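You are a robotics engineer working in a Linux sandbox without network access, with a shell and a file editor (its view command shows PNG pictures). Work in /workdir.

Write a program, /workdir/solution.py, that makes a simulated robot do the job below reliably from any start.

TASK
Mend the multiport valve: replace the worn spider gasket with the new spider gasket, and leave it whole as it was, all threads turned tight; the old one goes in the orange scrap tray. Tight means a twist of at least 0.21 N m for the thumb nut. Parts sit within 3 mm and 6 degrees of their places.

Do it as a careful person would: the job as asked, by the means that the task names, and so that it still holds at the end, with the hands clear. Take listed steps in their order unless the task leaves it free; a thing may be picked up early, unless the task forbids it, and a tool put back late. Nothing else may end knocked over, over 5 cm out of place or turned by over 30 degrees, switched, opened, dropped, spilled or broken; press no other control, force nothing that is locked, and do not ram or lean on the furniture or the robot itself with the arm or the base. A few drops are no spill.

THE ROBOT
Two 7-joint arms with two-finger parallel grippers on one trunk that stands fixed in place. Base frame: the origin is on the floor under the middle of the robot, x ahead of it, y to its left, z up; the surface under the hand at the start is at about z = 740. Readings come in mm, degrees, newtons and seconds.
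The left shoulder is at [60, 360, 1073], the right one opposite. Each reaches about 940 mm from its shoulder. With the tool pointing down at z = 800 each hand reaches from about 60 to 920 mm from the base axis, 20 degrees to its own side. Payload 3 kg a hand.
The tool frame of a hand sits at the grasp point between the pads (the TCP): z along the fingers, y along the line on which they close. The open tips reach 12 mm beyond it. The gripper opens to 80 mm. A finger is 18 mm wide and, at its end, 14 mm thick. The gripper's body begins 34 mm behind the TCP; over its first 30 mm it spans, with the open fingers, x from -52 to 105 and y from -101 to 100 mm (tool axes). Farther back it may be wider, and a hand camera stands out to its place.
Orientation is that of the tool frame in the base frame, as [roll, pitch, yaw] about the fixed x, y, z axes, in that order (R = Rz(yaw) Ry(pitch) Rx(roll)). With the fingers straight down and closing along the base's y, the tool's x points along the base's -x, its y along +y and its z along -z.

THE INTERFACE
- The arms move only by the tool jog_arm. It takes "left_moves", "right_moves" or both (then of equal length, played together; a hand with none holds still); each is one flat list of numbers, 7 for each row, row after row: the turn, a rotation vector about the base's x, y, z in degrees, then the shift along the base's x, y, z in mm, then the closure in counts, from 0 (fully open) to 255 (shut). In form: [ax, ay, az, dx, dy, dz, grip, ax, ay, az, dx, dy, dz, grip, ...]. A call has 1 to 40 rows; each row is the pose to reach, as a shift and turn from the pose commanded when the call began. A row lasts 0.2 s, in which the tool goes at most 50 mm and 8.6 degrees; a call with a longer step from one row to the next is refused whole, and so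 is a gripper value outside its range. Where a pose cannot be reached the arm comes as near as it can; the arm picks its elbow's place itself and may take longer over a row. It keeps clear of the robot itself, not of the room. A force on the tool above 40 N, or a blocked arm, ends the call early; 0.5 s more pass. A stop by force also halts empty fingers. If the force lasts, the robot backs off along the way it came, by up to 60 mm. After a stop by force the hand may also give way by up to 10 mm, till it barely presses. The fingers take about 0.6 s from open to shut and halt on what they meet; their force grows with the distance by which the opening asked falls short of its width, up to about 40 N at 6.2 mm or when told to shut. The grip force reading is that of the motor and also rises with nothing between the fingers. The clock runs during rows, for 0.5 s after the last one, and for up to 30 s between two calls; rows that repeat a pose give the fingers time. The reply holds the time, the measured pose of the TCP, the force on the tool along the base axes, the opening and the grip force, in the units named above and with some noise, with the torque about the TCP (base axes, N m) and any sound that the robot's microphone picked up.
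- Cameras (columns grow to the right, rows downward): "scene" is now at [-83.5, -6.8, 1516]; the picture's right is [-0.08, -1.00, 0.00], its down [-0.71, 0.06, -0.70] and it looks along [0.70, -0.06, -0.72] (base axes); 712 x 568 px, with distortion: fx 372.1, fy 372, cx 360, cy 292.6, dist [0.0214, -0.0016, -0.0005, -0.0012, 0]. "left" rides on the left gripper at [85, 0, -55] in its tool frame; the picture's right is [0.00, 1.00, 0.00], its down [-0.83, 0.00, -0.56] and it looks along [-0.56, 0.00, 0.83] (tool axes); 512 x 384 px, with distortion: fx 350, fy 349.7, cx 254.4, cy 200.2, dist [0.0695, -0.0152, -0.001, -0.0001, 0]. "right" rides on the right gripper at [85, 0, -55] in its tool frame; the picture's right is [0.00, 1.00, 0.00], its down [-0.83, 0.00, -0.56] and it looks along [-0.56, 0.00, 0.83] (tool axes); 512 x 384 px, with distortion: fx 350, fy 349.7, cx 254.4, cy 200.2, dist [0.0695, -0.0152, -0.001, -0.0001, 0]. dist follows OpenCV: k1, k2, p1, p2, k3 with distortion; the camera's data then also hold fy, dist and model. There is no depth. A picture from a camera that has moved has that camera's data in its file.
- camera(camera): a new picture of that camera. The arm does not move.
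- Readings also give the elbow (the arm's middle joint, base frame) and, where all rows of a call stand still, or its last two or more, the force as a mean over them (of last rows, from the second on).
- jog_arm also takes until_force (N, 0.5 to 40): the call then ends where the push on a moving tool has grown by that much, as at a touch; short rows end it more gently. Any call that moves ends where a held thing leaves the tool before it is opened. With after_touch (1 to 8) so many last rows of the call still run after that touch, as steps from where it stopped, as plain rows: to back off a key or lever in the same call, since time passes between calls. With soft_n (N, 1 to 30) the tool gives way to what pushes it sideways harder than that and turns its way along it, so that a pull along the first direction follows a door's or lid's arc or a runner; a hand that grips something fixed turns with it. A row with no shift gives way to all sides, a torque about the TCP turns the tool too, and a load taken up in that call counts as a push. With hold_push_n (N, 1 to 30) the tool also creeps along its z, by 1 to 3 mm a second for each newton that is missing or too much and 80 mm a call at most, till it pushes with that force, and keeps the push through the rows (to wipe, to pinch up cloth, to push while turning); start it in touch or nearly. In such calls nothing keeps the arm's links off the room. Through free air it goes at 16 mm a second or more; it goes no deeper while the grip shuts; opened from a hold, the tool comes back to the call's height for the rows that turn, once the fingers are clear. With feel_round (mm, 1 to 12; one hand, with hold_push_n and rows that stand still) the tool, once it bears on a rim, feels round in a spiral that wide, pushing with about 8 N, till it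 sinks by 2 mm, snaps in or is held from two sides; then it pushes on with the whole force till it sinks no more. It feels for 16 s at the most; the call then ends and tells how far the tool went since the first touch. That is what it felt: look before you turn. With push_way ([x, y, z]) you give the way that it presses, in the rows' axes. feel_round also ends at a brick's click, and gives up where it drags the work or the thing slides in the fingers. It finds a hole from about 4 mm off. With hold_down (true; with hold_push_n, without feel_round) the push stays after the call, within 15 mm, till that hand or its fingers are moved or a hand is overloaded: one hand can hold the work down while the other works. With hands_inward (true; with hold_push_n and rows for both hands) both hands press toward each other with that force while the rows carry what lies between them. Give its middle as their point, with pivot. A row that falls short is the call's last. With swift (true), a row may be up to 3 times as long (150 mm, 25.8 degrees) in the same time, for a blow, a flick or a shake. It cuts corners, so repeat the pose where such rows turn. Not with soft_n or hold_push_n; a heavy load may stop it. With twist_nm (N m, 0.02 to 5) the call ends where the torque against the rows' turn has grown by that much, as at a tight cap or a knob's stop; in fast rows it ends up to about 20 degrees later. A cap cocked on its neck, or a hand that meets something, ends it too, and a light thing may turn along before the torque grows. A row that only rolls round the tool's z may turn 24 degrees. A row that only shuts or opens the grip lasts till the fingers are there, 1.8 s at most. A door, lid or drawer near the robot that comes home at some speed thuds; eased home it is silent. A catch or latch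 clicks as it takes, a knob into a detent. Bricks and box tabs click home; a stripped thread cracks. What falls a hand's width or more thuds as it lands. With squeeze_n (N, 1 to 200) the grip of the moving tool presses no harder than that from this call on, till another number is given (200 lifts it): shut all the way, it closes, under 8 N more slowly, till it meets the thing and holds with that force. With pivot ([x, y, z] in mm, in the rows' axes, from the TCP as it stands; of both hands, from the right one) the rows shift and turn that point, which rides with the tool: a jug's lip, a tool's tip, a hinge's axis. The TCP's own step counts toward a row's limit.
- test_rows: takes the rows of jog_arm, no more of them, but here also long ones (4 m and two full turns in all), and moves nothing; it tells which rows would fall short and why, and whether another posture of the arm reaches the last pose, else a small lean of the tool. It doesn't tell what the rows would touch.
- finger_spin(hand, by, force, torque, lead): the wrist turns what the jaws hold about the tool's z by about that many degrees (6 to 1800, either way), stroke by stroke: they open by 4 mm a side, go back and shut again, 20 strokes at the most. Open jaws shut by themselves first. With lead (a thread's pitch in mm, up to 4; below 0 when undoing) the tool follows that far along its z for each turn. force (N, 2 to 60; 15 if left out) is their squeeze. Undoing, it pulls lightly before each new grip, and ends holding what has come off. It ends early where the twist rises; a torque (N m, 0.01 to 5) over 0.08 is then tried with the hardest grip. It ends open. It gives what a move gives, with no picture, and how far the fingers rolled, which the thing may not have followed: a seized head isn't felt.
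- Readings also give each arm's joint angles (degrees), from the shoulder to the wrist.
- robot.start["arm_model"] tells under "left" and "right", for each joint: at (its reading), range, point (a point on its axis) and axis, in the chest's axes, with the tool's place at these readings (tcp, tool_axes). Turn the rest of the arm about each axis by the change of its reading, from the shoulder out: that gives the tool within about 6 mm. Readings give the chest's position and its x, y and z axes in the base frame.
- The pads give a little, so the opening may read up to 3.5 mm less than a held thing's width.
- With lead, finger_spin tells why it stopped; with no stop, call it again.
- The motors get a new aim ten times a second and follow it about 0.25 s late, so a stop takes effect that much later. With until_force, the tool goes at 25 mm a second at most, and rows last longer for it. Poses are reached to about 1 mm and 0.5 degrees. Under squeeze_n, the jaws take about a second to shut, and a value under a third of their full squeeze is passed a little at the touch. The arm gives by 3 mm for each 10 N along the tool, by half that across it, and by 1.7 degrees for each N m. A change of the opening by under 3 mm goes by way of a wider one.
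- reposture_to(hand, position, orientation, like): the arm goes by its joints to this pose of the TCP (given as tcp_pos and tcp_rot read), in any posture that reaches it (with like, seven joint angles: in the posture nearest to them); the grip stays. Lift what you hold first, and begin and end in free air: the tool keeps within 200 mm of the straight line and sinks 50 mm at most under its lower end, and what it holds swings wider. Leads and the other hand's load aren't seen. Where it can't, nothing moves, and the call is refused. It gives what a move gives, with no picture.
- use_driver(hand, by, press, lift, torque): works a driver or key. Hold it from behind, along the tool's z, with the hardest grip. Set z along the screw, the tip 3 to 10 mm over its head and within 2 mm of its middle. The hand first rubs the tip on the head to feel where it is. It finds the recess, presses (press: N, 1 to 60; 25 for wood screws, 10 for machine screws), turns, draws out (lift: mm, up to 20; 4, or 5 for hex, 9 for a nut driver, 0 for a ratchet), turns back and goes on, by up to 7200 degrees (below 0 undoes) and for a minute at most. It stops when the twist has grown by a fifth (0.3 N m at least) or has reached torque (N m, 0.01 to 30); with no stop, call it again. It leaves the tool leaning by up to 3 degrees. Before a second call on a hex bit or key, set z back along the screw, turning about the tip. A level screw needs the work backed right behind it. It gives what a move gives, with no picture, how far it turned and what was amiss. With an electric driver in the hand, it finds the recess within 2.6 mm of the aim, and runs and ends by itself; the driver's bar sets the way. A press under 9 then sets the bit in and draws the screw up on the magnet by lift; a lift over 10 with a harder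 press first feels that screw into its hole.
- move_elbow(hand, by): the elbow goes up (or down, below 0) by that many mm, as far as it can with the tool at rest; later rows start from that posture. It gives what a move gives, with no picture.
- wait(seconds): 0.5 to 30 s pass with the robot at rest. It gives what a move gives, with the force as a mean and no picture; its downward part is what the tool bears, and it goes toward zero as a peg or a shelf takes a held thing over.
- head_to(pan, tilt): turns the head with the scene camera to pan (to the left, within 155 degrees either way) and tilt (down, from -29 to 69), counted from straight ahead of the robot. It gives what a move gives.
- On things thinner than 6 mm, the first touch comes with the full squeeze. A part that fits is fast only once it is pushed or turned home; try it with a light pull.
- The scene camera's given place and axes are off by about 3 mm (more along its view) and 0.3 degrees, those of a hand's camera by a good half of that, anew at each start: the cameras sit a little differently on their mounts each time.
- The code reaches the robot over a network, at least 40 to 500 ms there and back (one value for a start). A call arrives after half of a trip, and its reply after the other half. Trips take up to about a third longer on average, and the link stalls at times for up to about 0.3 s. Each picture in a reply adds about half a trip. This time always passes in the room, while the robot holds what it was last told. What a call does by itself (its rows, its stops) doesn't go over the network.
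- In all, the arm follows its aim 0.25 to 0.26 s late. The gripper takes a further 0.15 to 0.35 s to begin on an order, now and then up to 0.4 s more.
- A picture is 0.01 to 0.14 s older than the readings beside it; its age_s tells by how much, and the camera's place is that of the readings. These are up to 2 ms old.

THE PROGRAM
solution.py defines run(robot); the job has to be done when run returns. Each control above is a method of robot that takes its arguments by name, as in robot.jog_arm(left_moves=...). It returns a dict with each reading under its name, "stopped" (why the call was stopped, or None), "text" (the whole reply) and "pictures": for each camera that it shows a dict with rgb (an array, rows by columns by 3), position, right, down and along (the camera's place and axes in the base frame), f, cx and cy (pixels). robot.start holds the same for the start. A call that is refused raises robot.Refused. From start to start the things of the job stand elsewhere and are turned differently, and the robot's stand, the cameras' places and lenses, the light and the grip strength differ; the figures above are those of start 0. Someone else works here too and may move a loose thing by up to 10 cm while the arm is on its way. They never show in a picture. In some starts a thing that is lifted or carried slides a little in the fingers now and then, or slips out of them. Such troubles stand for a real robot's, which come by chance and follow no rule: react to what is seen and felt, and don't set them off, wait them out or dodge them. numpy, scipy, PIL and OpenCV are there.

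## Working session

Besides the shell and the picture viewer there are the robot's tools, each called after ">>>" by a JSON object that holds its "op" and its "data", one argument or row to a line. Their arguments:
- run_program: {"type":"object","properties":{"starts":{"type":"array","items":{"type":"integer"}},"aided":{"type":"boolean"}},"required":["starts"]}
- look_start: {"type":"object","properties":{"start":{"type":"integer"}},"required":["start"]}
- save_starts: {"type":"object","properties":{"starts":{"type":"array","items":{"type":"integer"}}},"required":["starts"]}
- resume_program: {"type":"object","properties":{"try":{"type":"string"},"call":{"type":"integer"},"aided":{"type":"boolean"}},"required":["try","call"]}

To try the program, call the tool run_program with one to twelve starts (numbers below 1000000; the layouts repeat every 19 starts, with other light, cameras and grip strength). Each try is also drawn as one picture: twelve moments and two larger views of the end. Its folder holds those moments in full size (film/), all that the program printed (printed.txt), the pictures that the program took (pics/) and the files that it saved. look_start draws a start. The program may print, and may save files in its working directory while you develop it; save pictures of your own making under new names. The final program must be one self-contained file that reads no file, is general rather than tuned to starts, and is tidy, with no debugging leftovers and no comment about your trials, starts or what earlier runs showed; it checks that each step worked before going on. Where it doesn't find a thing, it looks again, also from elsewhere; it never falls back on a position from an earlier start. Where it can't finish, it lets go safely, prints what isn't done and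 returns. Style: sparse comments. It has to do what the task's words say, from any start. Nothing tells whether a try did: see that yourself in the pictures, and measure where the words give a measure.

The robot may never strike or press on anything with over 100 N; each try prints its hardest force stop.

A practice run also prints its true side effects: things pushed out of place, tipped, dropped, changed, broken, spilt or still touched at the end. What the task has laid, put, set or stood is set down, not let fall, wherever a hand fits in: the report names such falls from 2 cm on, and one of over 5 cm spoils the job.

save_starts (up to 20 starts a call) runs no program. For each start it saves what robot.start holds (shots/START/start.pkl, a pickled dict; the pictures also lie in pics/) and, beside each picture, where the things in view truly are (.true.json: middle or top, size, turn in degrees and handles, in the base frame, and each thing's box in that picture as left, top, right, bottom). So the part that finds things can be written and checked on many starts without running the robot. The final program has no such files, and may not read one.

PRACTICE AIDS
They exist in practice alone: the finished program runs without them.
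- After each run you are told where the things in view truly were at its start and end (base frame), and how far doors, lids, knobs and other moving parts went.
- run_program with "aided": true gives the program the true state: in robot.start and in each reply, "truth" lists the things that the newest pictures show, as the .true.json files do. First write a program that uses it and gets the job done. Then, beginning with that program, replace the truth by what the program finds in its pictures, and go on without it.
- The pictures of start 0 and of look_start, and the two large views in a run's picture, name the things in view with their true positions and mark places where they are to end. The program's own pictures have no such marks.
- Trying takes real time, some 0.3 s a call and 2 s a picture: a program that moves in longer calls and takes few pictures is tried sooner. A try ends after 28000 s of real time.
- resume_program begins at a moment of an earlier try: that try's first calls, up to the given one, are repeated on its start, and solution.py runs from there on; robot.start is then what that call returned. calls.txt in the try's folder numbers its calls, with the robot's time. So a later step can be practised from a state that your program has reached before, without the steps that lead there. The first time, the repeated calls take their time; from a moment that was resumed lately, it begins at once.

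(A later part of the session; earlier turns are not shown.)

```bash
cd /workdir && cat dev/proxy.py dev/tail.py; ls runs/023*; for s in 1 6 9 14; do echo "=== $s"; grep -v '^#\|^     >>\|   pair' runs/023_start$s/log.txt | grep 'MISHAP\|FUMBLE\|found\|sightings\|lies_at\|option\|CHECKPOINT' | cut -c1-220; done
```

```text
# ---- practice logging (not part of the program)
_log=open('log.txt','w',buffering=1)
np.set_printoptions(precision=2,suppress=True,linewidth=220)
def log(*a): _log.write(' '.join(str(x) for x in a)+'\n')
def show(T): return 'None' if T is None else f'{T[:3,3]} yaw {yaw_of(T):.1f} tilt {tilt_of(T):.1f}'
class Proxy:
    def __init__(s,r): s._r=r; s.start=r.start; s.Refused=r.Refused; s.n=0; s.truth=r.start.get('truth',[]); s.t=0; s.w=None
    def __getattr__(s,name):
        f=getattr(s._r,name)
        def call(**kw):
            try: rep=f(**kw)
            except s.Refused as e:
                log('REFUSED',name,e); raise
            s.n+=1
            if name=='test_rows':
                log(f'#{s.n} test_rows',rep['text'][:200]); return rep
            s.t=rep.get('time',s.t)
            sides=[d for d in ('left','right') if d+'_moves' in kw or d in (kw.get('camera'),kw.get('hand'))]
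            opt={k:(len(v)//7 if k.endswith('moves') else v) for k,v in kw.items()}
            line=f"#{s.n} {s.t:.1f} {name[:3]} "+','.join(f'{k[:7]}={v}' for k,v in opt.items())
            for d in sides:
                if name!='camera': line+=f" p{rep[d+'_tcp_pos']} r{rep[d+'_tcp_rot']} F{rep[d+'_wrist_force']} Mz{rep[d+'_moment'][2]} w{rep[d+'_grip_width']} g{rep[d+'_grasp_force']} j7 {rep[d+'_joint angles'][6]}".replace(', ',' ')
            log(line)
            if 'left_grip_width' in rep: s.w={d:rep[d+'_grip_width'] for d in ('left','right')}
            ex=[l for l in rep['text'].split('\n') if l.strip() and not l.startswith(('left_','right_','time','chest','head pan','stops so far','left joints allow','right joints allow'))]
            if ex and name!='camera': log('     >>',' | '.join(ex)[:170])
            if name=='camera' and 'truth' in rep:
                s.truth=rep['truth']
                import json
                open('truth.txt','a').write(json.dumps({'n':s.n,'truth':rep['truth'],'w':s.w})+'\n')
            return rep
        return call
    def tell(s,*names):
        for o in s.truth:
            if any(n in o['name'] for n in names) and 'centre' in o: log('   T',o['name'],o['centre'],'yaw',o['yaw'],'tilt',o['tilt'],o['foot_top_z'])
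import traceback,functools,pickle,json
_run=run
def _tell(robot,part,pose=None):
    key={'thumb':'thumb nut','worn':'worn','new':'new spider','scrap':'orange'}.get(part.name.split()[0],part.name)
    pose=part.pose if pose is None else pose
    c=[o for o in robot.truth if key in o['name'] and 'centre' in o]
    if not c or pose is None: return ''
    off={'handle':(-36,0,12),'cover':(16,0,23.5),'rotor':(0,0,42),'thumb':(0,0,17),'scrap':(0,0,12.5)}.get(part.name.split()[0],(0,0,3.5))
    e=apply(pose,off); o=min(c,key=lambda o:np.linalg.norm(e-o['centre']))
    return f" | est-true {e-o['centre']} dyaw {wrap(yaw_of(pose)-o['yaw']-90,part.symmetry):.1f} true {o['centre']} yaw {o['yaw']+90} tilt {o['tilt']}"
def _wrap(cls,name,after=None):
    f=getattr(cls,name)
    @functools.wraps(f)
    def g(self,*a,**k):
        names=[x.name for x in a if isinstance(x,Thing)]
        if after is None: log('==',name,*names)
        try: r=f(self,*a,**k)
        except (Mishap,Impasse) as m:
            if not getattr(m,'logged',0): log('!! MISHAP in',name,m); m.logged=1
            raise
        if after: after(self,r,*a)
        return r
    setattr(cls,name,g)
for n in ('take_off','put_on','scrap','take','seat','set_down','unscrew','screw','rescue','lay','free_hand','find'): _wrap(Job,n)
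_wrap(Job,'calibrate',lambda s,r,arm,*a: log('-- calibrate',arm.side,show(r),'q',round(_q[-1],2),'mount',json.dumps(list(arm.mount))))
_wrap(Job,'locate',lambda s,r,arm,t,*a: log('-- locate',t.name,show(t.pose),_tell(s.robot,t)))
_wrap(Job,'find',lambda s,r,t: log('-- found',t.name,show(t.pose),'axis',t.pose[:3,2],_tell(s.robot,t)))
_wrap(Job,'reach_for',lambda s,r,t: log('-- reach_for',t.name,show(t.pose),'q',np.round(_q[-2:],2),_tell(s.robot,t)))
_wrap(Job,'vacancy',lambda s,r,t: log('-- vacancy',t.name,show(r)))
_wrap(Job,'stands_twist',lambda s,r,arm,t,*a: log('-- twist',r,t.turned))
_wrap(Job,'first_reached',lambda s,r,arm,o: log('-- option',arm.side,r and (round(r[0]),arm.aim(r[1]),len(r)>2 and lean_of(r[2]))))
def _regard(s,r,arm):
    t=arm.load; nom=t.nominal; D=inv(t.grip)@nom
    log('-- regard',t.name,'slide',D[:3,3],Rotation.from_matrix(D[:3,:3]).as_rotvec(degrees=True),'q',np.round(_q[-8:],2),_tell(s.robot,t,arm.tool@inv(t.grip)))
_wrap(Job,'regard',_regard)
_wrap(Job,'choose_grip',lambda s,r,t: setattr(t,'nominal',t.grip))
_wrap(Job,'sink',lambda s,r,arm,t,T: log('-- sink',t.name,r,'off',arm.tool[:3,3]-T[:3,3]))
_wrap(Job,'spot',lambda s,r,v,t,g: log('-- spot',t.name,show(r),'q',np.round(_q[-4:],2)))
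_wrap(Part,'lies_at',lambda s,r,g: log('-- lies_at',s.name,r,show(inv(g)@s.pose),'q',round(_q[-1],2),_tell(_robot[0],s)))
_fit=fit; _q=[0]; _robot=[]
def fit(*a,**k):
    r=_fit(*a,**k); _q.append(r[1]); return r
_ff=fit_freely
def fit_freely(views,part,pose):
    r=_ff(views,part,pose)
    if len(views)>1: log('   pair',part.middle(r[0]),f'tilt {tilt_of(r[0]):.0f} q {r[1]:.2f}')
    return r
_si=sightings
def sightings(*a):
    r=sorted(_si(*a),key=lambda m:-m[1]); log('-- sightings',*[f'{a[1].middle(T).round()} t{tilt_of(T):.0f} q{q:.2f};' for T,q in r[:5]]); return r
_print=print
def print(*a): _print(*a); log('PRINT',*a)
def run(robot):
    _robot.append(Proxy(robot))
    try: _run(_robot[0])
    except Exception:
        log(traceback.format_exc()); raise

# checkpoints
import io,base64,zlib
RESUME=None
class _P(pickle.Pickler):
    def persistent_id(s,o):
        if isinstance(o,Proxy): return 'robot'
        if isinstance(o,type) and o.__name__ in globals() and o.__module__==Job.__module__: return 'C'+o.__name__
def _dump(job):
    for a in (job.left,job.right): a.reply={k:v for k,v in a.reply.items() if k not in('pictures','arm_model')}
    d=dict(job.__dict__); d['steps']=[(f.__name__,p) for f,p in job.steps]
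    with open(f'state{job.robot.n}.pkl','wb') as f: _P(f).dump(d)
def _load(job,data):
    class U(pickle.Unpickler):
        def persistent_load(s,k): return job.robot if k=='robot' else globals()[k[1:]]
    job.__dict__.update(U(io.BytesIO(data)).load()); job.steps=[(getattr(job,f),p) for f,p in job.steps]
_persist,_prepare,_init=Job.persist,Job.prepare,Job.__init__
def _pe(s,tries,action,*a):
    if action.__name__=='attempt': log('== CHECKPOINT',14-len(s.steps),'call',s.robot.n); _dump(s)
    return _persist(s,tries,action,*a)
def _prep(s):
    if RESUME is None: _prepare(s)
def _in(s,robot):
    if RESUME is None: return _init(s,robot)
    s.robot=robot; robot.n=RESUME[0]; _load(s,zlib.decompress(base64.b64decode(RESUME[1])))
Job.persist,Job.prepare,Job.__init__=_pe,_prep,_in
runs/023_start1:
calls.txt
film
film.png
log.txt
pics
printed.txt
solution.py
state102.pkl
state123.pkl
state173.pkl
state27.pkl
state40.pkl
state62.pkl
truth.txt

runs/023_start14:
calls.txt
film
film.png
log.txt
pics
printed.txt
solution.py
state27.pkl
state41.pkl
state65.pkl
state87.pkl
truth.txt

runs/023_start6:
calls.txt
film
film.png
log.txt
pics
printed.txt
solution.py
state118.pkl
state142.pkl
state155.pkl
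state186.pkl
state221.pkl
state245.pkl
state26.pkl
state276.pkl
state292.pkl
state333.pkl
state372.pkl
state58.pkl
state81.pkl
truth.txt

runs/023_start9:
calls.txt
film
film.png
log.txt
pics
printed.txt
solution.py
state112.pkl
state149.pkl
state173.pkl
state193.pkl
state218.pkl
state234.pkl
state260.pkl
state27.pkl
state301.pkl
state379.pkl
state41.pkl
state417.pkl
state64.pkl
state88.pkl
truth.txt
=== 1
== CHECKPOINT 0 call 27
== CHECKPOINT 1 call 40
== CHECKPOINT 2 call 62
** FUMBLE thumb nut 2 row 11 of 16 at [580.22 190.06 814.39] {}
!! MISHAP in set_down the thumb nut 2 has slipped out
-- sightings [578. 189. 751.] t2 q1.00; [577. 189. 756.] t1 q1.00; [589. 106. 744.] t3 q0.78; [573. 196. 747.] t47 q0.77; [570. 191. 748.] t46 q0.77;
-- found thumb nut 2 [578.34 190.36 739.31] yaw 45.0 tilt 0.9 axis [-0.01 -0.01  1.  ]  | est-true [ 0.19  0.13 -0.69] dyaw -0.0 true [578.0, 190.0, 757.0] yaw 165.0 tilt 0
-- lies_at thumb nut 2 False [ -49.46  174.79 -104.08] yaw 45.1 tilt 0.9 q 0.66  | est-true [ 0.19  0.13 -0.69] dyaw -0.0 true [578.0, 190.0, 757.0] yaw 165.0 tilt 0
-- lies_at thumb nut 2 True [ 0.    0.   -1.08] yaw 0.0 tilt 0.9 q 0.66  | est-true [ 0.19  0.13 -0.69] dyaw -0.0 true [578.0, 190.0, 757.0] yaw 165.0 tilt 0
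== CHECKPOINT 3 call 102
== CHECKPOINT 4 call 123
** FUMBLE cover row 4 of 6 at [ 740.49 -670.69  811.21] {'until_force': 6}
!! MISHAP in set_down the cover has slipped out
-- sightings [ 741. -669.  751.] t3 q0.96; [ 741. -669.  751.] t3 q0.96; [ 742. -669.  750.] t3 q0.96; [ 741. -669.  751.] t3 q0.96; [ 741. -669.  751.] t4 q0.96;
-- found cover [ 744.03 -669.24  740.55] yaw -0.0 tilt 0.0 axis [0. 0. 1.]  | est-true [0.04 0.76 1.04] dyaw -0.0 true [760.0, -670.0, 763.0] yaw 0.0 tilt 0
-- lies_at cover False [  64.68 -609.21  -87.84] yaw 0.1 tilt 0.0 q 0.93  | est-true [0.04 0.76 1.04] dyaw -0.0 true [760.0, -670.0, 763.0] yaw 0.0 tilt 0
-- lies_at cover True [0.   0.   0.15] yaw 0.0 tilt 0.0 q 0.93  | est-true [0.04 0.76 1.04] dyaw -0.0 true [760.0, -670.0, 763.0] yaw 0.0 tilt 0
** FUMBLE cover row 0 of 2 at [ 740.64 -670.71  811.37] {}
!! MISHAP in set_down the cover has slipped out
-- sightings [ 738. -665.  750.] t3 q0.96; [ 738. -665.  751.] t3 q0.96; [ 738. -665.  751.] t3 q0.96; [ 738. -665.  751.] t3 q0.96; [ 738. -665.  750.] t3 q0.96;
-- found cover [ 740.78 -665.66  740.51] yaw 0.7 tilt 0.1 axis [0. 0. 1.]  | est-true [-0.18  0.56  0.99] dyaw -0.3 true [757.0, -666.0, 763.0] yaw 1.0 tilt 0
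-- lies_at cover False [  61.42 -605.64  -87.88] yaw 0.8 tilt 0.1 q 0.93  | est-true [-0.18  0.56  0.99] dyaw -0.3 true [757.0, -666.0, 763.0] yaw 1.0 tilt 0
-- lies_at cover True [0.   0.   0.12] yaw -0.0 tilt 0.1 q 0.93  | est-true [-0.18  0.56  0.99] dyaw -0.3 true [757.0, -666.0, 763.0] yaw 1.0 tilt 0
== CHECKPOINT 5 call 173
** FUMBLE rotor row 5 of 18 at [ 746.89 -182.16  953.44] {}
!! MISHAP in set_down the rotor has slipped out
-- sightings [ 794. -198.  769.] t5 q1.00; [ 794. -198.  769.] t5 q1.00; [ 794. -199.  769.] t6 q1.00; [ 794. -198.  769.] t5 q1.00; [ 793. -198.  769.] t5 q1.00;
-- found rotor [ 792.23 -196.69  745.09] yaw 10.6 tilt 4.8 axis [ 0.05 -0.07  1.  ]  | est-true [ 0.43  0.58 -0.05] dyaw -0.4 true [794.0, -200.0, 787.0] yaw 11.0 tilt 5
-- lies_at rotor False [ 112.21 -136.6   -62.3 ] yaw 10.7 tilt 4.8 q 0.97  | est-true [ 0.43  0.58 -0.05] dyaw -0.4 true [794.0, -200.0, 787.0] yaw 11.0 tilt 5
-- lies_at rotor True [0. 0. 0.] yaw 0.0 tilt 4.8 q 0.97  | est-true [ 0.43  0.58 -0.05] dyaw -0.4 true [794.0, -200.0, 787.0] yaw 11.0 tilt 5
!! MISHAP in reach_for the rotor is no longer where it was
-- sightings [ 794. -199.  769.] t6 q1.00; [ 794. -199.  769.] t6 q1.00; [ 793. -195.  768.] t5 q1.00; [ 793. -195.  769.] t6 q1.00; [ 794. -199.  769.] t6 q1.00;
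-- found rotor [ 792.63 -196.74  744.87] yaw 10.1 tilt 5.1 axis [ 0.05 -0.07  1.  ]  | est-true [ 0.92  0.27 -0.3 ] dyaw -0.9 true [794.0, -200.0, 787.0] yaw 11.0 tilt 5
-- lies_at rotor False [ 112.6  -136.64  -62.52] yaw 10.1 tilt 5.1 q 0.98  | est-true [ 0.92  0.27 -0.3 ] dyaw -0.9 true [794.0, -200.0, 787.0] yaw 11.0 tilt 5
-- lies_at rotor False [ 0. -0.  0.] yaw -0.0 tilt 5.1 q 0.98  | est-true [ 0.92  0.27 -0.3 ] dyaw -0.9 true [794.0, -200.0, 787.0] yaw 11.0 tilt 5
    option = self.first_reached(arm, self.pickups(arm, part))
    for option in sorted(options, key=lambda option: -option[0])[:20]:
=== 6
== CHECKPOINT 0 call 26
** FUMBLE handle row 0 of 5 at [749.62 249.84 789.98] {'until_force': 6}
!! MISHAP in set_down the handle has slipped out
-- sightings [714. 248. 752.] t2 q1.00; [714. 249. 755.] t4 q1.00; [713. 249. 749.] t4 q1.00; [713. 249. 750.] t4 q1.00; [713. 249. 753.] t4 q1.00;
-- found handle [751.8  249.67 738.06] yaw 0.6 tilt 3.1 axis [-0.03 -0.05  1.  ]  | est-true [ 1.47 -0.18 -3.02] dyaw 0.6 true [714.0, 249.0, 752.0] yaw 0.0 tilt 0
-- lies_at handle False [  72.3   209.49 -139.33] yaw 0.4 tilt 3.1 q 0.89  | est-true [ 1.47 -0.18 -3.02] dyaw 0.6 true [714.0, 249.0, 752.0] yaw 0.0 tilt 0
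-- lies_at handle True [ 0.    0.   -2.13] yaw -0.0 tilt 3.1 q 0.89  | est-true [ 1.47 -0.18 -3.02] dyaw 0.6 true [714.0, 249.0, 752.0] yaw 0.0 tilt 0
== CHECKPOINT 1 call 58
== CHECKPOINT 2 call 81
** FUMBLE thumb nut 2 row 15 of 16 at [590.21 289.94 814.19] {}
!! MISHAP in set_down the thumb nut 2 has slipped out
-- sightings [589. 291. 754.] t1 q1.00; [588. 202. 745.] t11 q0.97; [588. 201. 738.] t7 q0.96; [591. 291. 761.] t5 q0.81; [587. 298. 746.] t44 q0.77;
-- found thumb nut 2 [589.49 291.86 740.26] yaw -14.9 tilt 1.3 axis [-0.02 -0.01  1.  ]  | est-true [ 0.14 -0.34  0.25] dyaw -1.9 true [589.0, 292.0, 757.0] yaw -73.0 tilt 0
-- lies_at thumb nut 2 False [ -37.1   176.87 -102.94] yaw -15.1 tilt 1.3 q 1.0  | est-true [ 0.14 -0.34  0.25] dyaw -1.9 true [589.0, 292.0, 757.0] yaw -73.0 tilt 0
-- lies_at thumb nut 2 True [-0.   -0.    0.07] yaw -0.0 tilt 1.3 q 1.0  | est-true [ 0.14 -0.34  0.25] dyaw -1.9 true [589.0, 292.0, 757.0] yaw -73.0 tilt 0
== CHECKPOINT 3 call 118
== CHECKPOINT 4 call 142
== CHECKPOINT 5 call 155
** FUMBLE rotor row 2 of 15 at [659.91 641.06 829.03] {'until_force': 3.5}
!! MISHAP in set_down the rotor has slipped out
-- sightings [660. 640. 763.] t2 q1.00; [660. 640. 763.] t2 q1.00; [660. 641. 763.] t3 q1.00; [660. 641. 763.] t4 q1.00; [660. 640. 764.] t1 q1.00;
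-- found rotor [659.96 639.97 739.94] yaw -0.1 tilt 0.7 axis [-0.   -0.01  1.  ]  | est-true [-0.05 -0.52 -0.06] dyaw -0.1 true [660.0, 640.0, 782.0] yaw 0.0 tilt 0
-- lies_at rotor False [-18.22 600.09 -67.25] yaw -0.3 tilt 0.7 q 0.97  | est-true [-0.05 -0.52 -0.06] dyaw -0.1 true [660.0, 640.0, 782.0] yaw 0.0 tilt 0
-- lies_at rotor True [ 0.    0.   -0.25] yaw -0.0 tilt 0.7 q 0.97  | est-true [-0.05 -0.52 -0.06] dyaw -0.1 true [660.0, 640.0, 782.0] yaw 0.0 tilt 0
== CHECKPOINT 6 call 186
** FUMBLE worn gasket row 3 of 8 at [654.26  58.66 839.69] {'until_force': 15}
!! MISHAP in take the worn gasket has slipped out
-- sightings [680.  40. 804.] t0 q1.00; [680.  40. 804.] t1 q1.00; [680.  40. 804.] t0 q1.00; [685.  37. 864.] t9 q0.51; [679.  32. 836.] t18 q0.48;
-- found worn gasket [679.88  39.78 800.82] yaw 144.2 tilt 0.3 axis [-0.01 -0.    1.  ]  | est-true [-1.14 -0.23  0.32] dyaw 0.2 true [681.0, 40.0, 804.0] yaw 0.0 tilt 0
-- lies_at worn gasket True [-0.34 -0.16  0.63] yaw 144.0 tilt 0.3 q 0.27  | est-true [-1.14 -0.23  0.32] dyaw 0.2 true [681.0, 40.0, 804.0] yaw 0.0 tilt 0
** FUMBLE worn gasket row 8 of 14 at [671.96 420.88 752.02] {'until_force': 3.5}
== CHECKPOINT 7 call 221
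-- sightings [679.  41. 804.] t1 q0.93; [678.  32. 794.] t17 q0.50; [683.  43. 864.] t11 q0.45; [686.  46. 831.] t24 q0.40; [694. -21. 804.] t18 q0.24;
-- found new gasket [679.8   40.36 801.17] yaw -0.1 tilt 0.5 axis [-0.    0.01  1.  ]  | est-true [-1.22  0.39  0.67] dyaw -0.1 true [681.0, 40.0, 804.0] yaw 0.0 tilt 0
-- lies_at new gasket True [-0.41  0.42  0.98] yaw -0.3 tilt 0.5 q 0.28  | est-true [-1.22  0.39  0.67] dyaw -0.1 true [681.0, 40.0, 804.0] yaw 0.0 tilt 0
== CHECKPOINT 8 call 245
** FUMBLE rotor row 2 of 16 at [680.3   41.1  903.56] {'until_force': 5}
!! MISHAP in sink the rotor has slipped out
-- sightings [680.  41. 830.] t1 q1.00; [680.  41. 830.] t1 q1.00; [680.  41. 830.] t1 q1.00; [680.  41. 830.] t1 q1.00; [680.  40. 829.] t0 q1.00;
-- found rotor [680.49  40.46 807.24] yaw -0.2 tilt 0.5 axis [-0.   -0.01  1.  ]  | est-true [ 0.46 -0.91  0.24] dyaw -0.2 true [680.0, 41.0, 849.0] yaw 0.0 tilt 0
-- lies_at rotor True [0.27 0.52 0.05] yaw -0.4 tilt 0.5 q 0.94  | est-true [ 0.46 -0.91  0.24] dyaw -0.2 true [680.0, 41.0, 849.0] yaw 0.0 tilt 0
-- lies_at rotor True [-0.15 -1.86 -0.89] yaw -1.0 tilt 0.6 q 0.86  | est-true [-0.01 -1.34 -0.7 ] dyaw -0.8 true [680.0, 39.0, 849.0] yaw 0.0 tilt 0
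-- lies_at rotor True [-0.15 -1.86 -0.89] yaw -1.0 tilt 0.6 q 0.86  | est-true [-0.01 -1.34 -0.7 ] dyaw -0.8 true [680.0, 39.0, 849.0] yaw 0.0 tilt 0
== CHECKPOINT 9 call 276
-- lies_at cover True [-0.49 -0.66  0.22] yaw 0.3 tilt 0.1 q 0.65  | est-true [-0.25  0.39  0.9 ] dyaw 0.5 true [696.0, 39.0, 851.0] yaw 0.0 tilt 0
-- lies_at cover True [-0.49 -0.66  0.22] yaw 0.3 tilt 0.1 q 0.65  | est-true [-0.25  0.39  0.9 ] dyaw 0.5 true [696.0, 39.0, 851.0] yaw 0.0 tilt 0
== CHECKPOINT 10 call 292
-- lies_at thumb nut 1 True [ 0.24 -0.58 -6.89] yaw -0.0 tilt 1.4 q 0.94  | est-true [ 0.14 -0.05  0.29] dyaw 14.2 true [772.0, 40.0, 853.0] yaw 196.0 tilt 0
-- lies_at thumb nut 1 True [ 0.24 -0.58 -6.89] yaw -0.0 tilt 1.4 q 0.94  | est-true [ 0.14 -0.05  0.29] dyaw 14.2 true [772.0, 40.0, 853.0] yaw 196.0 tilt 0
== CHECKPOINT 11 call 333
-- lies_at thumb nut 2 True [ 0.62 -0.6  -7.15] yaw -0.0 tilt 1.2 q 0.74  | est-true [ 0.68 -0.14  0.04] dyaw 10.2 true [627.0, 115.0, 853.0] yaw 200.0 tilt 0
-- lies_at thumb nut 2 True [ 0.62 -0.6  -7.15] yaw -0.0 tilt 1.2 q 0.74  | est-true [ 0.68 -0.14  0.04] dyaw 10.2 true [627.0, 115.0, 853.0] yaw 200.0 tilt 0
== CHECKPOINT 12 call 372
** FUMBLE thumb nut 3 row 2 of 4 at [829.73 209.58 784.43] {'until_force': 15}
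!! MISHAP in take the thumb nut 3 has slipped out
-- sightings [858. 197. 747.] t71 q0.98; [858. 197. 750.] t72 q0.98; [858. 197. 754.] t73 q0.98; [858. 197. 761.] t74 q0.98; [858. 197. 747.] t71 q0.98;
-- found thumb nut 3 [850.62 183.91 747.51] yaw 18.6 tilt 68.7 axis [0.44 0.82 0.36]  | est-true [ 0.09 -0.12  0.68] dyaw 4.6 true [858.0, 198.0, 753.0] yaw 74.0 tilt 75
-- lies_at thumb nut 3 False [223.67 218.75 -95.68] yaw 18.4 tilt 68.7 q 0.92  | est-true [ 0.09 -0.12  0.68] dyaw 4.6 true [858.0, 198.0, 753.0] yaw 74.0 tilt 75
-- lies_at thumb nut 3 False [0. 0. 0.] yaw 0.0 tilt 68.7 q 0.92  | est-true [ 0.09 -0.12  0.68] dyaw 4.6 true [858.0, 198.0, 753.0] yaw 74.0 tilt 75
    option = self.first_reached(arm, self.pickups(arm, part))
    for option in sorted(options, key=lambda option: -option[0])[:20]:
=== 9
== CHECKPOINT 0 call 27
== CHECKPOINT 1 call 41
== CHECKPOINT 2 call 64
== CHECKPOINT 3 call 88
== CHECKPOINT 4 call 112
** FUMBLE cover row 7 of 12 at [ 728.94 -110.28  915.96] {'until_force': 15}
!! MISHAP in take the cover has slipped out
-- sightings [ 725. -111.  837.] t3 q0.80; [ 725. -111.  838.] t3 q0.80; [ 725. -110.  838.] t2 q0.80; [ 725. -110.  867.] t20 q0.44; [ 727. -103.  823.] t24 q0.40;
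-- found cover [ 727.59 -110.52  828.79] yaw 0.1 tilt 0.5 axis [ 0.01 -0.    1.  ]  | est-true [-2.22 -0.55  1.16] dyaw 0.1 true [746.0, -110.0, 851.0] yaw 0.0 tilt 0
-- lies_at cover True [-1.36 -0.25  0.5 ] yaw 0.1 tilt 0.5 q 0.3  | est-true [-2.22 -0.55  1.16] dyaw 0.1 true [746.0, -110.0, 851.0] yaw 0.0 tilt 0
** FUMBLE cover row 2 of 12 at [ 728.94 -110.28  892.63] {'until_force': 15}
!! MISHAP in take the cover has slipped out
-- sightings [ 725. -109.  838.] t2 q0.76; [ 726. -109.  838.] t10 q0.74; [ 725. -108.  864.] t19 q0.42; [ 732. -106.  858.] t24 q0.37; [ 731. -100.  820.] t27 q0.35;
-- found cover [ 727.92 -109.09  828.76] yaw -0.0 tilt 0.4 axis [0.01 0.   1.  ]  | est-true [-1.92 -0.09  1.15] dyaw -0.0 true [746.0, -109.0, 851.0] yaw 0.0 tilt 0
-- lies_at cover True [-1.03  1.18  0.46] yaw 0.0 tilt 0.4 q 0.29  | est-true [-1.92 -0.09  1.15] dyaw -0.0 true [746.0, -109.0, 851.0] yaw 0.0 tilt 0
== CHECKPOINT 5 call 149
** FUMBLE rotor row 5 of 6 at [ 728.95 -110.28  916.3 ] {'until_force': 15}
!! MISHAP in take the rotor has slipped out
-- sightings [ 728. -110.  829.] t0 q1.00; [ 728. -110.  829.] t0 q1.00; [ 728. -111.  829.] t2 q1.00; [ 728. -110.  829.] t0 q1.00; [ 728. -111.  829.] t2 q1.00;
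-- found rotor [ 728.67 -110.45  807.36] yaw -0.2 tilt 0.5 axis [-0.   -0.01  1.  ]  | est-true [-1.43 -0.81  0.36] dyaw -0.2 true [730.0, -110.0, 849.0] yaw 0.0 tilt 0
-- lies_at rotor True [-0.27 -0.17  0.06] yaw -0.1 tilt 0.5 q 0.91  | est-true [-1.43 -0.81  0.36] dyaw -0.2 true [730.0, -110.0, 849.0] yaw 0.0 tilt 0
== CHECKPOINT 6 call 173
== CHECKPOINT 7 call 193
-- sightings [ 729. -110.  802.] t1 q0.91; [ 729. -110.  802.] t2 q0.91; [ 734. -109.  864.] t9 q0.48; [ 734. -109.  864.] t10 q0.48; [ 735. -110.  854.] t20 q0.41;
-- found new gasket [ 729.09 -109.66  800.18] yaw -0.2 tilt 0.9 axis [-0.01  0.    1.  ]  | est-true [-1.96 -0.65 -0.32] dyaw -0.2 true [731.0, -109.0, 804.0] yaw 72.0 tilt 0
-- lies_at new gasket True [ 0.15  0.62 -0.12] yaw -0.1 tilt 0.9 q 0.25  | est-true [-1.96 -0.65 -0.32] dyaw -0.2 true [731.0, -109.0, 804.0] yaw 72.0 tilt 0
== CHECKPOINT 8 call 218
-- lies_at rotor True [-0.99  1.44 -1.07] yaw 1.0 tilt 0.3 q 0.85  | est-true [-0.86  1.3  -0.77] dyaw 0.9 true [729.0, -110.0, 849.0] yaw 0.0 tilt 0
-- lies_at rotor True [-0.99  1.44 -1.07] yaw 1.0 tilt 0.3 q 0.85  | est-true [-0.86  1.3  -0.77] dyaw 0.9 true [729.0, -110.0, 849.0] yaw 0.0 tilt 0
== CHECKPOINT 9 call 234
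!! MISHAP in reach_for the cover is no longer where it was
-- sightings [ 784. -582.  750.] t1 q0.98; [ 784. -582.  750.] t1 q0.98; [ 784. -582.  751.] t2 q0.98; [ 784. -582.  751.] t1 q0.98; [ 784. -582.  751.] t2 q0.98;
-- found cover [ 786.46 -582.41  741.49] yaw 0.2 tilt 0.6 axis [ 0.01 -0.01  1.  ]  | est-true [-2.34 -0.54  1.85] dyaw 0.2 true [805.0, -582.0, 763.0] yaw 0.0 tilt 0
-- lies_at cover False [  57.97 -472.08  -86.8 ] yaw 0.2 tilt 0.6 q 0.87  | est-true [-2.34 -0.54  1.85] dyaw 0.2 true [805.0, -582.0, 763.0] yaw 0.0 tilt 0
-- lies_at cover True [0.   0.   1.19] yaw -0.0 tilt 0.6 q 0.87  | est-true [-2.34 -0.54  1.85] dyaw 0.2 true [805.0, -582.0, 763.0] yaw 0.0 tilt 0
-- lies_at cover True [-0.07  0.4  -0.13] yaw 0.3 tilt 0.1 q 0.66  | est-true [-1.17  0.18  0.7 ] dyaw 0.3 true [746.0, -110.0, 851.0] yaw 0.0 tilt 0
-- lies_at cover True [-0.07  0.4  -0.13] yaw 0.3 tilt 0.1 q 0.66  | est-true [-1.17  0.18  0.7 ] dyaw 0.3 true [746.0, -110.0, 851.0] yaw 0.0 tilt 0
== CHECKPOINT 10 call 260
-- lies_at thumb nut 1 True [ 0.06  0.41 -7.25] yaw 0.0 tilt 1.6 q 0.81  | est-true [-1.1  -0.4   0.03] dyaw 9.9 true [822.0, -110.0, 853.0] yaw 200.0 tilt 0
-- lies_at thumb nut 1 True [ 0.06  0.41 -7.25] yaw 0.0 tilt 1.6 q 0.81  | est-true [-1.1  -0.4   0.03] dyaw 9.9 true [822.0, -110.0, 853.0] yaw 200.0 tilt 0
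== CHECKPOINT 11 call 301
** FUMBLE thumb nut 2 row 12 of 33 at [ 719.95 -439.95  924.3 ] {}
!! MISHAP in seat the thumb nut 2 has slipped out
-- sightings [ 658. -441.  761.] t3 q1.00; [ 658. -441.  766.] t5 q1.00; [ 721. -481.  754.] t3 q1.00; [ 721. -481.  761.] t2 q1.00; [ 721. -482.  766.] t10 q1.00;
-- found thumb nut 2 [ 721.87 -480.93  740.18] yaw -18.0 tilt 0.7 axis [-0.01  0.    1.  ]  | est-true [-1.34  0.1   0.17] dyaw 8.0 true [723.0, -481.0, 757.0] yaw 184.0 tilt 0
-- lies_at thumb nut 2 False [  46.05 -446.02 -103.12] yaw -17.9 tilt 0.7 q 0.97  | est-true [-1.34  0.1   0.17] dyaw 8.0 true [723.0, -481.0, 757.0] yaw 184.0 tilt 0
-- lies_at thumb nut 2 True [ 0.   -0.   -0.12] yaw -0.0 tilt 0.7 q 0.97  | est-true [-1.34  0.1   0.17] dyaw 8.0 true [723.0, -481.0, 757.0] yaw 184.0 tilt 0
** FUMBLE thumb nut 2 row 2 of 43 at [ 722.18 -481.16  927.  ] {}
!! MISHAP in seat the thumb nut 2 has slipped out
-- sightings [ 658. -441.  761.] t4 q1.00; [ 658. -442.  766.] t7 q1.00; [ 722. -480.  754.] t4 q1.00; [ 722. -480.  761.] t2 q1.00; [ 722. -480.  755.] t3 q1.00;
-- found thumb nut 2 [ 722.54 -480.77  739.96] yaw 15.1 tilt 1.2 axis [-0.02  0.    1.  ]  | est-true [-0.8   0.3  -0.05] dyaw 10.1 true [723.0, -481.0, 757.0] yaw 185.0 tilt 0
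-- lies_at thumb nut 2 False [  46.72 -445.86 -103.34] yaw 15.1 tilt 1.2 q 0.99  | est-true [-0.8   0.3  -0.05] dyaw 10.1 true [723.0, -481.0, 757.0] yaw 185.0 tilt 0
-- lies_at thumb nut 2 True [ 0.    0.   -0.34] yaw 0.0 tilt 1.2 q 0.99  | est-true [-0.8   0.3  -0.05] dyaw 10.1 true [723.0, -481.0, 757.0] yaw 185.0 tilt 0
-- lies_at thumb nut 2 True [ 0.39 -0.14 -6.99] yaw 0.0 tilt 1.7 q 0.85  | est-true [-0.43 -0.5   0.3 ] dyaw 12.9 true [677.0, -35.0, 853.0] yaw 257.0 tilt 0
-- lies_at thumb nut 2 True [ 0.39 -0.14 -6.99] yaw 0.0 tilt 1.7 q 0.85  | est-true [-0.43 -0.5   0.3 ] dyaw 12.9 true [677.0, -35.0, 853.0] yaw 257.0 tilt 0
== CHECKPOINT 12 call 379
** FUMBLE thumb nut 3 row 1 of 8 at [ 675.77 -185.97  869.34] {'until_force': 5}
-- lies_at thumb nut 3 True [ 0.62  0.07 -7.26] yaw 0.0 tilt 2.1 q 0.73  | est-true [-0.7   0.04  0.02] dyaw -9.0 true [677.0, -186.0, 853.0] yaw 99.0 tilt 0
-- lies_at thumb nut 3 True [ 0.62  0.07 -7.26] yaw 0.0 tilt 2.1 q 0.73  | est-true [-0.7   0.04  0.02] dyaw -9.0 true [677.0, -186.0, 853.0] yaw 99.0 tilt 0
== CHECKPOINT 13 call 417
-- lies_at handle True [-0.07 -0.54 -0.16] yaw 0.5 tilt 3.2 q 0.91  | est-true [-0.74 -0.11 -0.68] dyaw -0.5 true [693.0, -111.0, 888.0] yaw 1.0 tilt 3
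-- lies_at handle True [-0.07 -0.54 -0.16] yaw 0.5 tilt 3.2 q 0.91  | est-true [-0.74 -0.11 -0.68] dyaw -0.5 true [693.0, -111.0, 888.0] yaw 1.0 tilt 3
=== 14
== CHECKPOINT 0 call 27
== CHECKPOINT 1 call 41
== CHECKPOINT 2 call 65
== CHECKPOINT 3 call 87
** FUMBLE thumb nut 3 row 2 of 3 at [ 627.4  -236.16  888.08] {'until_force': 15}
** FUMBLE thumb nut 3 row 11 of 21 at [749.97   9.35 940.09] {}
!! MISHAP in set_down the thumb nut 3 has slipped out
-- sightings [ 801. -382.  756.] t1 q0.99; [ 799. -381.  759.] t1 q0.99; [ 801. -382.  756.] t0 q0.99; [ 798. -379.  764.] t2 q0.99; [ 797. -379.  776.] t36 q0.97;
-- found thumb nut 3 [ 810.99 -397.2   746.98] yaw 51.7 tilt 43.9 axis [-0.41  0.56  0.72]  | est-true [ 5.04 -6.68  2.24] dyaw 4.7 true [799.0, -381.0, 757.0] yaw -73.0 tilt 0
-- lies_at thumb nut 3 False [ 183.15 -161.54  -96.1 ] yaw 51.5 tilt 43.9 q 0.91  | est-true [ 5.04 -6.68  2.24] dyaw 4.7 true [799.0, -381.0, 757.0] yaw -73.0 tilt 0
-- lies_at thumb nut 3 False [ 0. -0.  0.] yaw -0.0 tilt 43.9 q 0.91  | est-true [ 5.04 -6.68  2.24] dyaw 4.7 true [799.0, -381.0, 757.0] yaw -73.0 tilt 0
    option = self.first_reached(arm, self.pickups(arm, part))
    for option in sorted(options, key=lambda option: -option[0])[:20]:
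```

```bash
cd /workdir && grep -n 'FUMBLE' runs/023_start14/log.txt; sed -n '/FUMBLE/,$p' runs/023_start14/log.txt | cut -c1-240 | head -90
```

```text
140:** FUMBLE thumb nut 3 row 2 of 3 at [ 627.4  -236.16  888.08] {'until_force': 15}
145:** FUMBLE thumb nut 3 row 11 of 21 at [749.97   9.35 940.09] {}
** FUMBLE thumb nut 3 row 2 of 3 at [ 627.4  -236.16  888.08] {'until_force': 15}
#102 354.9 jog right_m=8,until_f=15 p[627.9 -234.7 886.9] r[179.4 0.0 -119.6] F[-2.3 2.1 -0.1] Mz0.0 w27.8 g43.7 j7 -40.9
** still held
#103 355.6 jog right_m=1,until_f=15 p[627.9 -234.7 886.9] r[179.4 0.0 -119.6] F[-3.5 1.5 0.4] Mz0.0 w27.8 g43.8 j7 -40.9
== set_down
** FUMBLE thumb nut 3 row 11 of 21 at [749.97   9.35 940.09] {}
#104 356.8 jog right_m=19 p[629.4 -235.4 929.5] r[179.9 0.4 -119.7] F[-0.1 0.5 -0.7] Mz0.0 w0.0 g29.8 j7 -42.5
     >> stopped in row 3 (right hand): the held thing left the tool; the commanded pose is now the measured one
#105 357.9 jog right_m=3 p[629.3 -235.2 928.7] r[179.8 0.4 -119.7] F[-0.2 0.0 0.2] Mz-0.02 w0.0 g30.2 j7 -42.5
!! MISHAP in set_down the thumb nut 3 has slipped out
PRINT Trouble: the thumb nut 3 has slipped out.
== free_hand
#106 359.3 jog right_m=2 p[629.3 -235.2 928.7] r[179.8 0.4 -119.7] F[0.3 -0.2 -0.3] Mz0.03 w14.1 g0.0 j7 -42.5
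#107 360.5 jog right_m=3 p[628.9 -234.2 958.5] r[179.8 0.4 -119.7] F[0.4 0.2 0.4] Mz-0.01 w14.1 g0.0 j7 -43.4
== rescue thumb nut 3
== find thumb nut 3
#108 366.7 jog right_m=28 p[612.0 -240.0 1028.6] r[179.9 -30.2 12.5] F[0.2 0.6 -0.4] Mz0.02 w79.6 g0.0 j7 -185.8
#109 366.7 cam camera=right
-- sightings [ 801. -382.  756.] t1 q0.99; [ 799. -381.  759.] t1 q0.99; [ 801. -382.  756.] t0 q0.99; [ 798. -379.  764.] t2 q0.99; [ 797. -379.  776.] t36 q0.97;
#110 384.3 jog right_m=39 p[761.9 -377.9 895.2] r[180.0 0.0 178.6] F[-0.6 0.1 -1.0] Mz0.04 w79.6 g0.0 j7 0.2
#111 384.3 cam camera=right
   pair [ 804.04 -387.68  759.24] tilt 44 q 0.60
   pair [ 628.46 -234.93  849.47] tilt 15 q 0.00
   pair [ 628.36 -234.87  849.72] tilt 14 q 0.00
   pair [ 628.32 -234.95  849.17] tilt 14 q 0.00
   pair [ 628.39 -234.96  849.42] tilt 14 q 0.00
   pair [ 627.36 -234.26  848.17] tilt 13 q 0.00
-- found thumb nut 3 [ 810.99 -397.2   746.98] yaw 51.7 tilt 43.9 axis [-0.41  0.56  0.72]  | est-true [ 5.04 -6.68  2.24] dyaw 4.7 true [799.0, -381.0, 757.0] yaw -73.0 tilt 0
-- lies_at thumb nut 3 False [ 183.15 -161.54  -96.1 ] yaw 51.5 tilt 43.9 q 0.91  | est-true [ 5.04 -6.68  2.24] dyaw 4.7 true [799.0, -381.0, 757.0] yaw -73.0 tilt 0
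-- lies_at thumb nut 3 False [ 0. -0.  0.] yaw -0.0 tilt 43.9 q 0.91  | est-true [ 5.04 -6.68  2.24] dyaw 4.7 true [799.0, -381.0, 757.0] yaw -73.0 tilt 0
Traceback (most recent call last):
  File "solution.py", line 1505, in run
    try: _run(_robot[0])
         ~~~~^^^^^^^^^^^
  File "solution.py", line 1407, in run
    job.work()
    ~~~~~~~~^^
  File "solution.py", line 1400, in work
    self.persist(8, self.attempt, *self.steps[0])
    ~~~~~~~~~~~~^^^^^^^^^^^^^^^^^^^^^^^^^^^^^^^^^
  File "solution.py", line 1527, in _pe
    return _persist(s,tries,action,*a)
  File "solution.py", line 1387, in persist
    return action(*arguments)
  File "solution.py", line 1377, in attempt
    self.rescue(part)
    ~~~~~~~~~~~^^^^^^
  File "solution.py", line 1467, in g
    try: r=f(self,*a,**k)
           ~^^^^^^^^^^^^^
  File "solution.py", line 1293, in rescue
    option = self.first_reached(arm, self.pickups(arm, part))
  File "solution.py", line 1467, in g
    try: r=f(self,*a,**k)
           ~^^^^^^^^^^^^^
  File "solution.py", line 1018, in first_reached
    for option in sorted(options, key=lambda option: -option[0])[:20]:
                  ~~~~~~^^^^^^^^^^^^^^^^^^^^^^^^^^^^^^^^^^^^^^^^
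  File "solution.py", line 1030, in pickups
    if abs(exact[2, 1]) > 0.5 or not -56 < lean < 30 or clearance(apply(grip, HAND), part.posts) < 1:
                                                        ~~~~~~~~~^^^^^^^^^^^^^^^^^^^^^^^^^^^^^^^
  File "solution.py", line 98, in clearance
    return np.maximum(beside(points, posts), points[:, None, 2] - posts[:, 3]).min()
                      ~~~~~~^^^^^^^^^^^^^^^
  File "solution.py", line 94, in beside
    return np.linalg.norm(points[:, None, :2] - posts[:, :2], axis=2) - posts[:, 2]
                                                ~~~~~^^^^^^^
TypeError: list indices must be integers or slices, not tuple
```

```bash
cd /workdir && grep -n -i 'force' runs/023_start6/log.txt | grep '>>' | grep -v 'until\|touch' | cut -c1-200 | head; grep -n 'regard' runs/023_start{6,9}/log.txt | cut -c1-260
```

```text
18:     >> stopped in row 9 (left hand): the force on the tool changed by as much as was asked; the commanded pose now lies on the row's line, as far along as the tool got
94:     >> stopped in row 12 (left hand): the force on the tool changed by as much as was asked; the commanded pose now lies on the row's line, as far along as the tool got
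126:     >> stopped in row 10 (left hand): the force on the tool changed by as much as was asked; the commanded pose now lies on the row's line, as far along as the tool got
195:     >> stopped in row 11 (left hand): the force on the tool changed by as much as was asked; the commanded pose now lies on the row's line, as far along as the tool got
228:     >> stopped in row 11 (left hand): the force on the tool changed by as much as was asked; the commanded pose now lies on the row's line, as far along as the tool got
249:     >> stopped in row 12 (left hand): the force on the tool changed by as much as was asked; the commanded pose now lies on the row's line, as far along as the tool got
312:     >> stopped in row 13 (left hand): the force on the tool changed by as much as was asked; the commanded pose now lies on the row's line, as far along as the tool got
372:     >> stopped in row 12 (left hand): the force on the tool changed by as much as was asked; the commanded pose now lies on the row's line, as far along as the tool got
376:     >> stopped in row 2 (left hand): the force on the tool passed its limit at 40 N (the readings are from after the stop); the commanded pose is now the measured one
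411:     >> stopped in row 19 (right hand): the force on the tool changed by as much as was asked; the commanded pose now lies on the row's line, as far along as the tool got
runs/023_start6/log.txt:47:-- regard handle slide [-0.79  0.13  0.39] [-0.    0.55 -0.11] q [1.   0.99 0.97 0.97 0.99 0.99 0.97 0.97]  | est-true [ 0.16  0.53 -0.21] dyaw -0.2 true [714.0, 248.0, 802.0] yaw 1.0 tilt 0
runs/023_start6/log.txt:89:-- regard handle slide [ 1.04  0.31 -0.22] [-0.    0.36  0.24] q [0.99 0.99 1.   1.   0.97 1.   1.   0.97]  | est-true [-0.84 -0.27  0.29] dyaw 0.3 true [715.0, 251.0, 802.0] yaw 0.0 tilt 0
runs/023_start6/log.txt:121:-- regard thumb nut 1 slide [-1.37 -0.46 -0.45] [ 0.08 -1.11  0.  ] q [0.94 0.94 0.94 0.94 0.94 0.94 0.94 0.94]  | est-true [-0.46 -0.55  1.24] dyaw 14.4 true [591.0, 211.0, 807.0] yaw 196.0 tilt 2
runs/023_start6/log.txt:191:-- regard thumb nut 2 slide [-0.12  0.17  0.3 ] [-0.02 -0.26 -0.  ] q [0.99 0.96 0.99 0.99 0.96 0.99 0.99 0.96]  | est-true [0.75 0.26 0.7 ] dyaw 1.2 true [591.0, 291.0, 807.0] yaw -61.0 tilt 0
runs/023_start6/log.txt:223:-- regard thumb nut 3 slide [ 0.26  0.43 -2.19] [-0.09 -0.6  -0.  ] q [0.97 0.97 0.95 0.96 0.97 0.88 0.99 0.96]  | est-true [ 0.81 -0.16  0.49] dyaw 14.0 true [829.0, 211.0, 807.0] yaw -14.0 tilt 1
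runs/023_start6/log.txt:244:-- regard cover slide [0.89 0.04 0.46] [-0.25  0.08  0.73] q [0.92 0.92 0.92 0.92 0.92 0.31 0.92 0.92]  | est-true [ 0.12 -0.57  0.74] dyaw -0.5 true [636.0, -171.0, 813.0] yaw 0.0 tilt 0
runs/023_start6/log.txt:265:-- regard rotor slide [-1.13  0.3  -0.17] [-0.2  -0.3   0.11] q [0.87 0.87 0.87 0.87 0.87 0.87 0.87 0.87]  | est-true [0.   0.18 0.77] dyaw -0.0 true [661.0, 638.0, 831.0] yaw 0.0 tilt 0
runs/023_start6/log.txt:308:-- regard rotor slide [ 0.95 -0.06  0.66] [0.05 0.57 0.17] q [0.9 0.9 0.9 0.9 0.9 0.9 0.9 0.9]  | est-true [-0.47 -0.13  0.14] dyaw 0.1 true [661.0, 640.0, 832.0] yaw 0.0 tilt 0
runs/023_start6/log.txt:366:-- regard worn gasket slide [ 0.22  0.04 -1.35] [ 0.16  0.74 -0.2 ] q [0.91 0.91 0.91 0.91 0.91 0.16 0.9  0.9 ]  | est-true [-0.52 -0.82  0.39] dyaw 0.0 true [698.0, 437.0, 798.0] yaw 72.0 tilt 0
runs/023_start6/log.txt:405:-- regard new gasket slide [-0.2   0.42  0.21] [ 0.05 -0.   -0.2 ] q [0.64 0.64 0.64 0.64 0.64 0.17 0.64 0.64]  | est-true [-1.53 -0.21  0.43] dyaw 0.2 true [682.0, -129.0, 855.0] yaw 0.0 tilt 0
runs/023_start6/log.txt:446:-- regard rotor slide [-0.69 -0.21  0.93] [ 0.27 -0.37  0.1 ] q [0.9 0.9 0.9 0.9 0.9 0.9 0.9 0.9]  | est-true [-0.21  0.6   0.27] dyaw 1.0 true [679.0, 38.0, 893.0] yaw -1.0 tilt 0
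runs/023_start6/log.txt:481:-- regard rotor slide [ 0.92  0.08 -0.4 ] [0.06 0.32 0.01] q [0.86 0.86 0.85 0.86 0.86 0.85 0.85 0.86]  | est-true [-0.57  0.75  0.8 ] dyaw 0.5 true [680.0, 41.0, 895.0] yaw 0.0 tilt 1
runs/023_start6/log.txt:507:-- regard cover slide [ 0.78  0.01 -0.49] [-0.02  0.03  0.16] q [0.95 0.95 0.95 0.95 0.95 0.32 0.95 0.95]  | est-true [0.28 0.03 0.56] dyaw -0.1 true [696.0, 40.0, 923.0] yaw 0.0 tilt 0
runs/023_start6/log.txt:537:-- regard thumb nut 1 slide [-0.58  0.06  1.  ] [ 0.01 -0.8   0.  ] q [0.96 0.95 0.95 0.95 0.95 0.03 0.96 0.95]  | est-true [ 0.07 -0.05  0.6 ] dyaw -14.5 true [771.0, 41.0, 891.0] yaw 225.0 tilt 0
runs/023_start6/log.txt:592:-- regard thumb nut 2 slide [-0.02  0.24  0.38] [-0.05  0.03  0.  ] q [0.97 0.96 0.99 0.97 0.96 0.01 0.99 0.95]  | est-true [ 0.92 -0.35  0.21] dyaw 7.1 true [626.0, 115.0, 888.0] yaw 233.0 tilt 1
runs/023_start9/log.txt:48:-- regard handle slide [-0.37 -0.34  0.41] [ 0.   -1.38  0.11] q [1.   1.   1.   1.   1.   0.97 1.   0.99]  | est-true [ 0.18 -1.87  0.15] dyaw -0.6 true [658.0, -325.0, 801.0] yaw 90.0 tilt 1
runs/023_start9/log.txt:80:-- regard thumb nut 1 slide [0.05 0.09 0.64] [ 0.   -0.21  0.  ] q [0.94 0.94 0.94 0.94 0.94 0.94 0.94 0.94]  | est-true [-0.79 -0.35 -0.04] dyaw -14.9 true [680.0, -721.0, 808.0] yaw 165.0 tilt 0
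runs/023_start9/log.txt:113:-- regard thumb nut 2 slide [0.56 0.13 0.03] [-0.02 -1.06 -0.  ] q [0.94 0.92 0.94 0.94 0.92 0.95 0.94 0.92]  | est-true [-0.07  0.36 -0.43] dyaw 13.3 true [748.0, -701.0, 808.0] yaw 167.0 tilt 1
runs/023_start9/log.txt:146:-- regard thumb nut 3 slide [ 0.38 -0.39 -0.34] [ 0.06 -1.06  0.  ] q [0.94 0.92 0.94 0.94 0.92 0.92 0.96 0.92]  | est-true [-0.44  0.74 -0.26] dyaw -13.9 true [658.0, -441.0, 807.0] yaw 104.0 tilt 1
runs/023_start9/log.txt:225:-- regard cover slide [ 0.29 -0.09 -1.15] [-0.06 -0.08  0.68] q [0.95 0.95 0.95 0.95 0.95 0.34 0.95 0.95]  | est-true [-1.07 -0.46  0.07] dyaw 0.2 true [705.0, -582.0, 814.0] yaw -1.0 tilt 0
runs/023_start9/log.txt:276:-- regard rotor slide [ 1.31 -0.29  0.26] [ 0.25  0.17 -0.18] q [0.89 0.89 0.88 0.89 0.89 0.89 0.88 0.89]  | est-true [ 0.26 -1.49  0.53] dyaw 0.1 true [659.0, 90.0, 831.0] yaw 0.0 tilt 0
runs/023_start9/log.txt:300:-- regard worn gasket slide [-1.18  0.11 -0.6 ] [-0.03  0.27 -0.07] q [0.76 0.76 0.76 0.76 0.76 0.04 0.77 0.76]  | est-true [-1.36  0.89  0.29] dyaw -0.1 true [750.0, 288.0, 798.0] yaw 0.0 tilt 0
runs/023_start9/log.txt:334:-- regard new gasket slide [ 0.34 -0.09  0.26] [-0.06  0.5   0.26] q [0.65 0.65 0.64 0.64 0.65 0.14 0.65 0.64]  | est-true [-1.19 -0.97 -0.04] dyaw -0.1 true [729.0, -279.0, 856.0] yaw 72.0 tilt 0
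runs/023_start9/log.txt:379:-- regard rotor slide [ 0.61 -0.19  0.5 ] [ 0.06 -0.04  0.05] q [0.91 0.91 0.91 0.91 0.91 0.91 0.91 0.91]  | est-true [-0.3  -1.35  0.2 ] dyaw 0.1 true [728.0, -109.0, 895.0] yaw 0.0 tilt 0
runs/023_start9/log.txt:435:-- regard cover slide [-0.4  -0.04  1.87] [-0.33 -0.07  0.37] q [0.93 0.31 0.93 0.93 0.93 0.25 0.93 0.89]  | est-true [-1.47  0.12 -0.05] dyaw -0.2 true [747.0, -111.0, 923.0] yaw 0.0 tilt 0
runs/023_start9/log.txt:464:-- regard thumb nut 1 slide [-0.96  0.04  0.83] [-0.01 -0.34 -0.  ] q [0.91 0.9  0.92 0.92 0.91 0.16 0.91 0.9 ]  | est-true [ 0.23  0.04 -0.03] dyaw 9.8 true [821.0, -110.0, 890.0] yaw 230.0 tilt 0
runs/023_start9/log.txt:599:-- regard thumb nut 2 slide [ 0.2  -0.1  -1.27] [0.  0.6 0. ] q [0.64 0.65 0.48 0.5  0.62 0.06 0.62 0.4 ]  | est-true [1.13 0.08 0.1 ] dyaw 13.2 true [676.0, -37.0, 890.0] yaw -73.0 tilt 0
runs/023_start9/log.txt:661:-- regard thumb nut 3 slide [-0.5  -0.1  -0.45] [ 0.03  0.15 -0.  ] q [0.99 0.97 0.99 0.97 0.97 0.08 0.99 0.97]  | est-true [ 0.27  0.17 -0.14] dyaw -7.3 true [676.0, -186.0, 891.0] yaw 127.0 tilt 0
runs/023_start9/log.txt:715:-- regard handle slide [ 0.17 -0.09 -0.1 ] [-0.    0.45  0.17] q [0.99 0.99 1.   1.   0.99 0.67 0.99 0.99]  | est-true [-0.79 -0.37 -0.21] dyaw 0.1 true [693.0, -110.0, 928.0] yaw 0.0 tilt 0
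```

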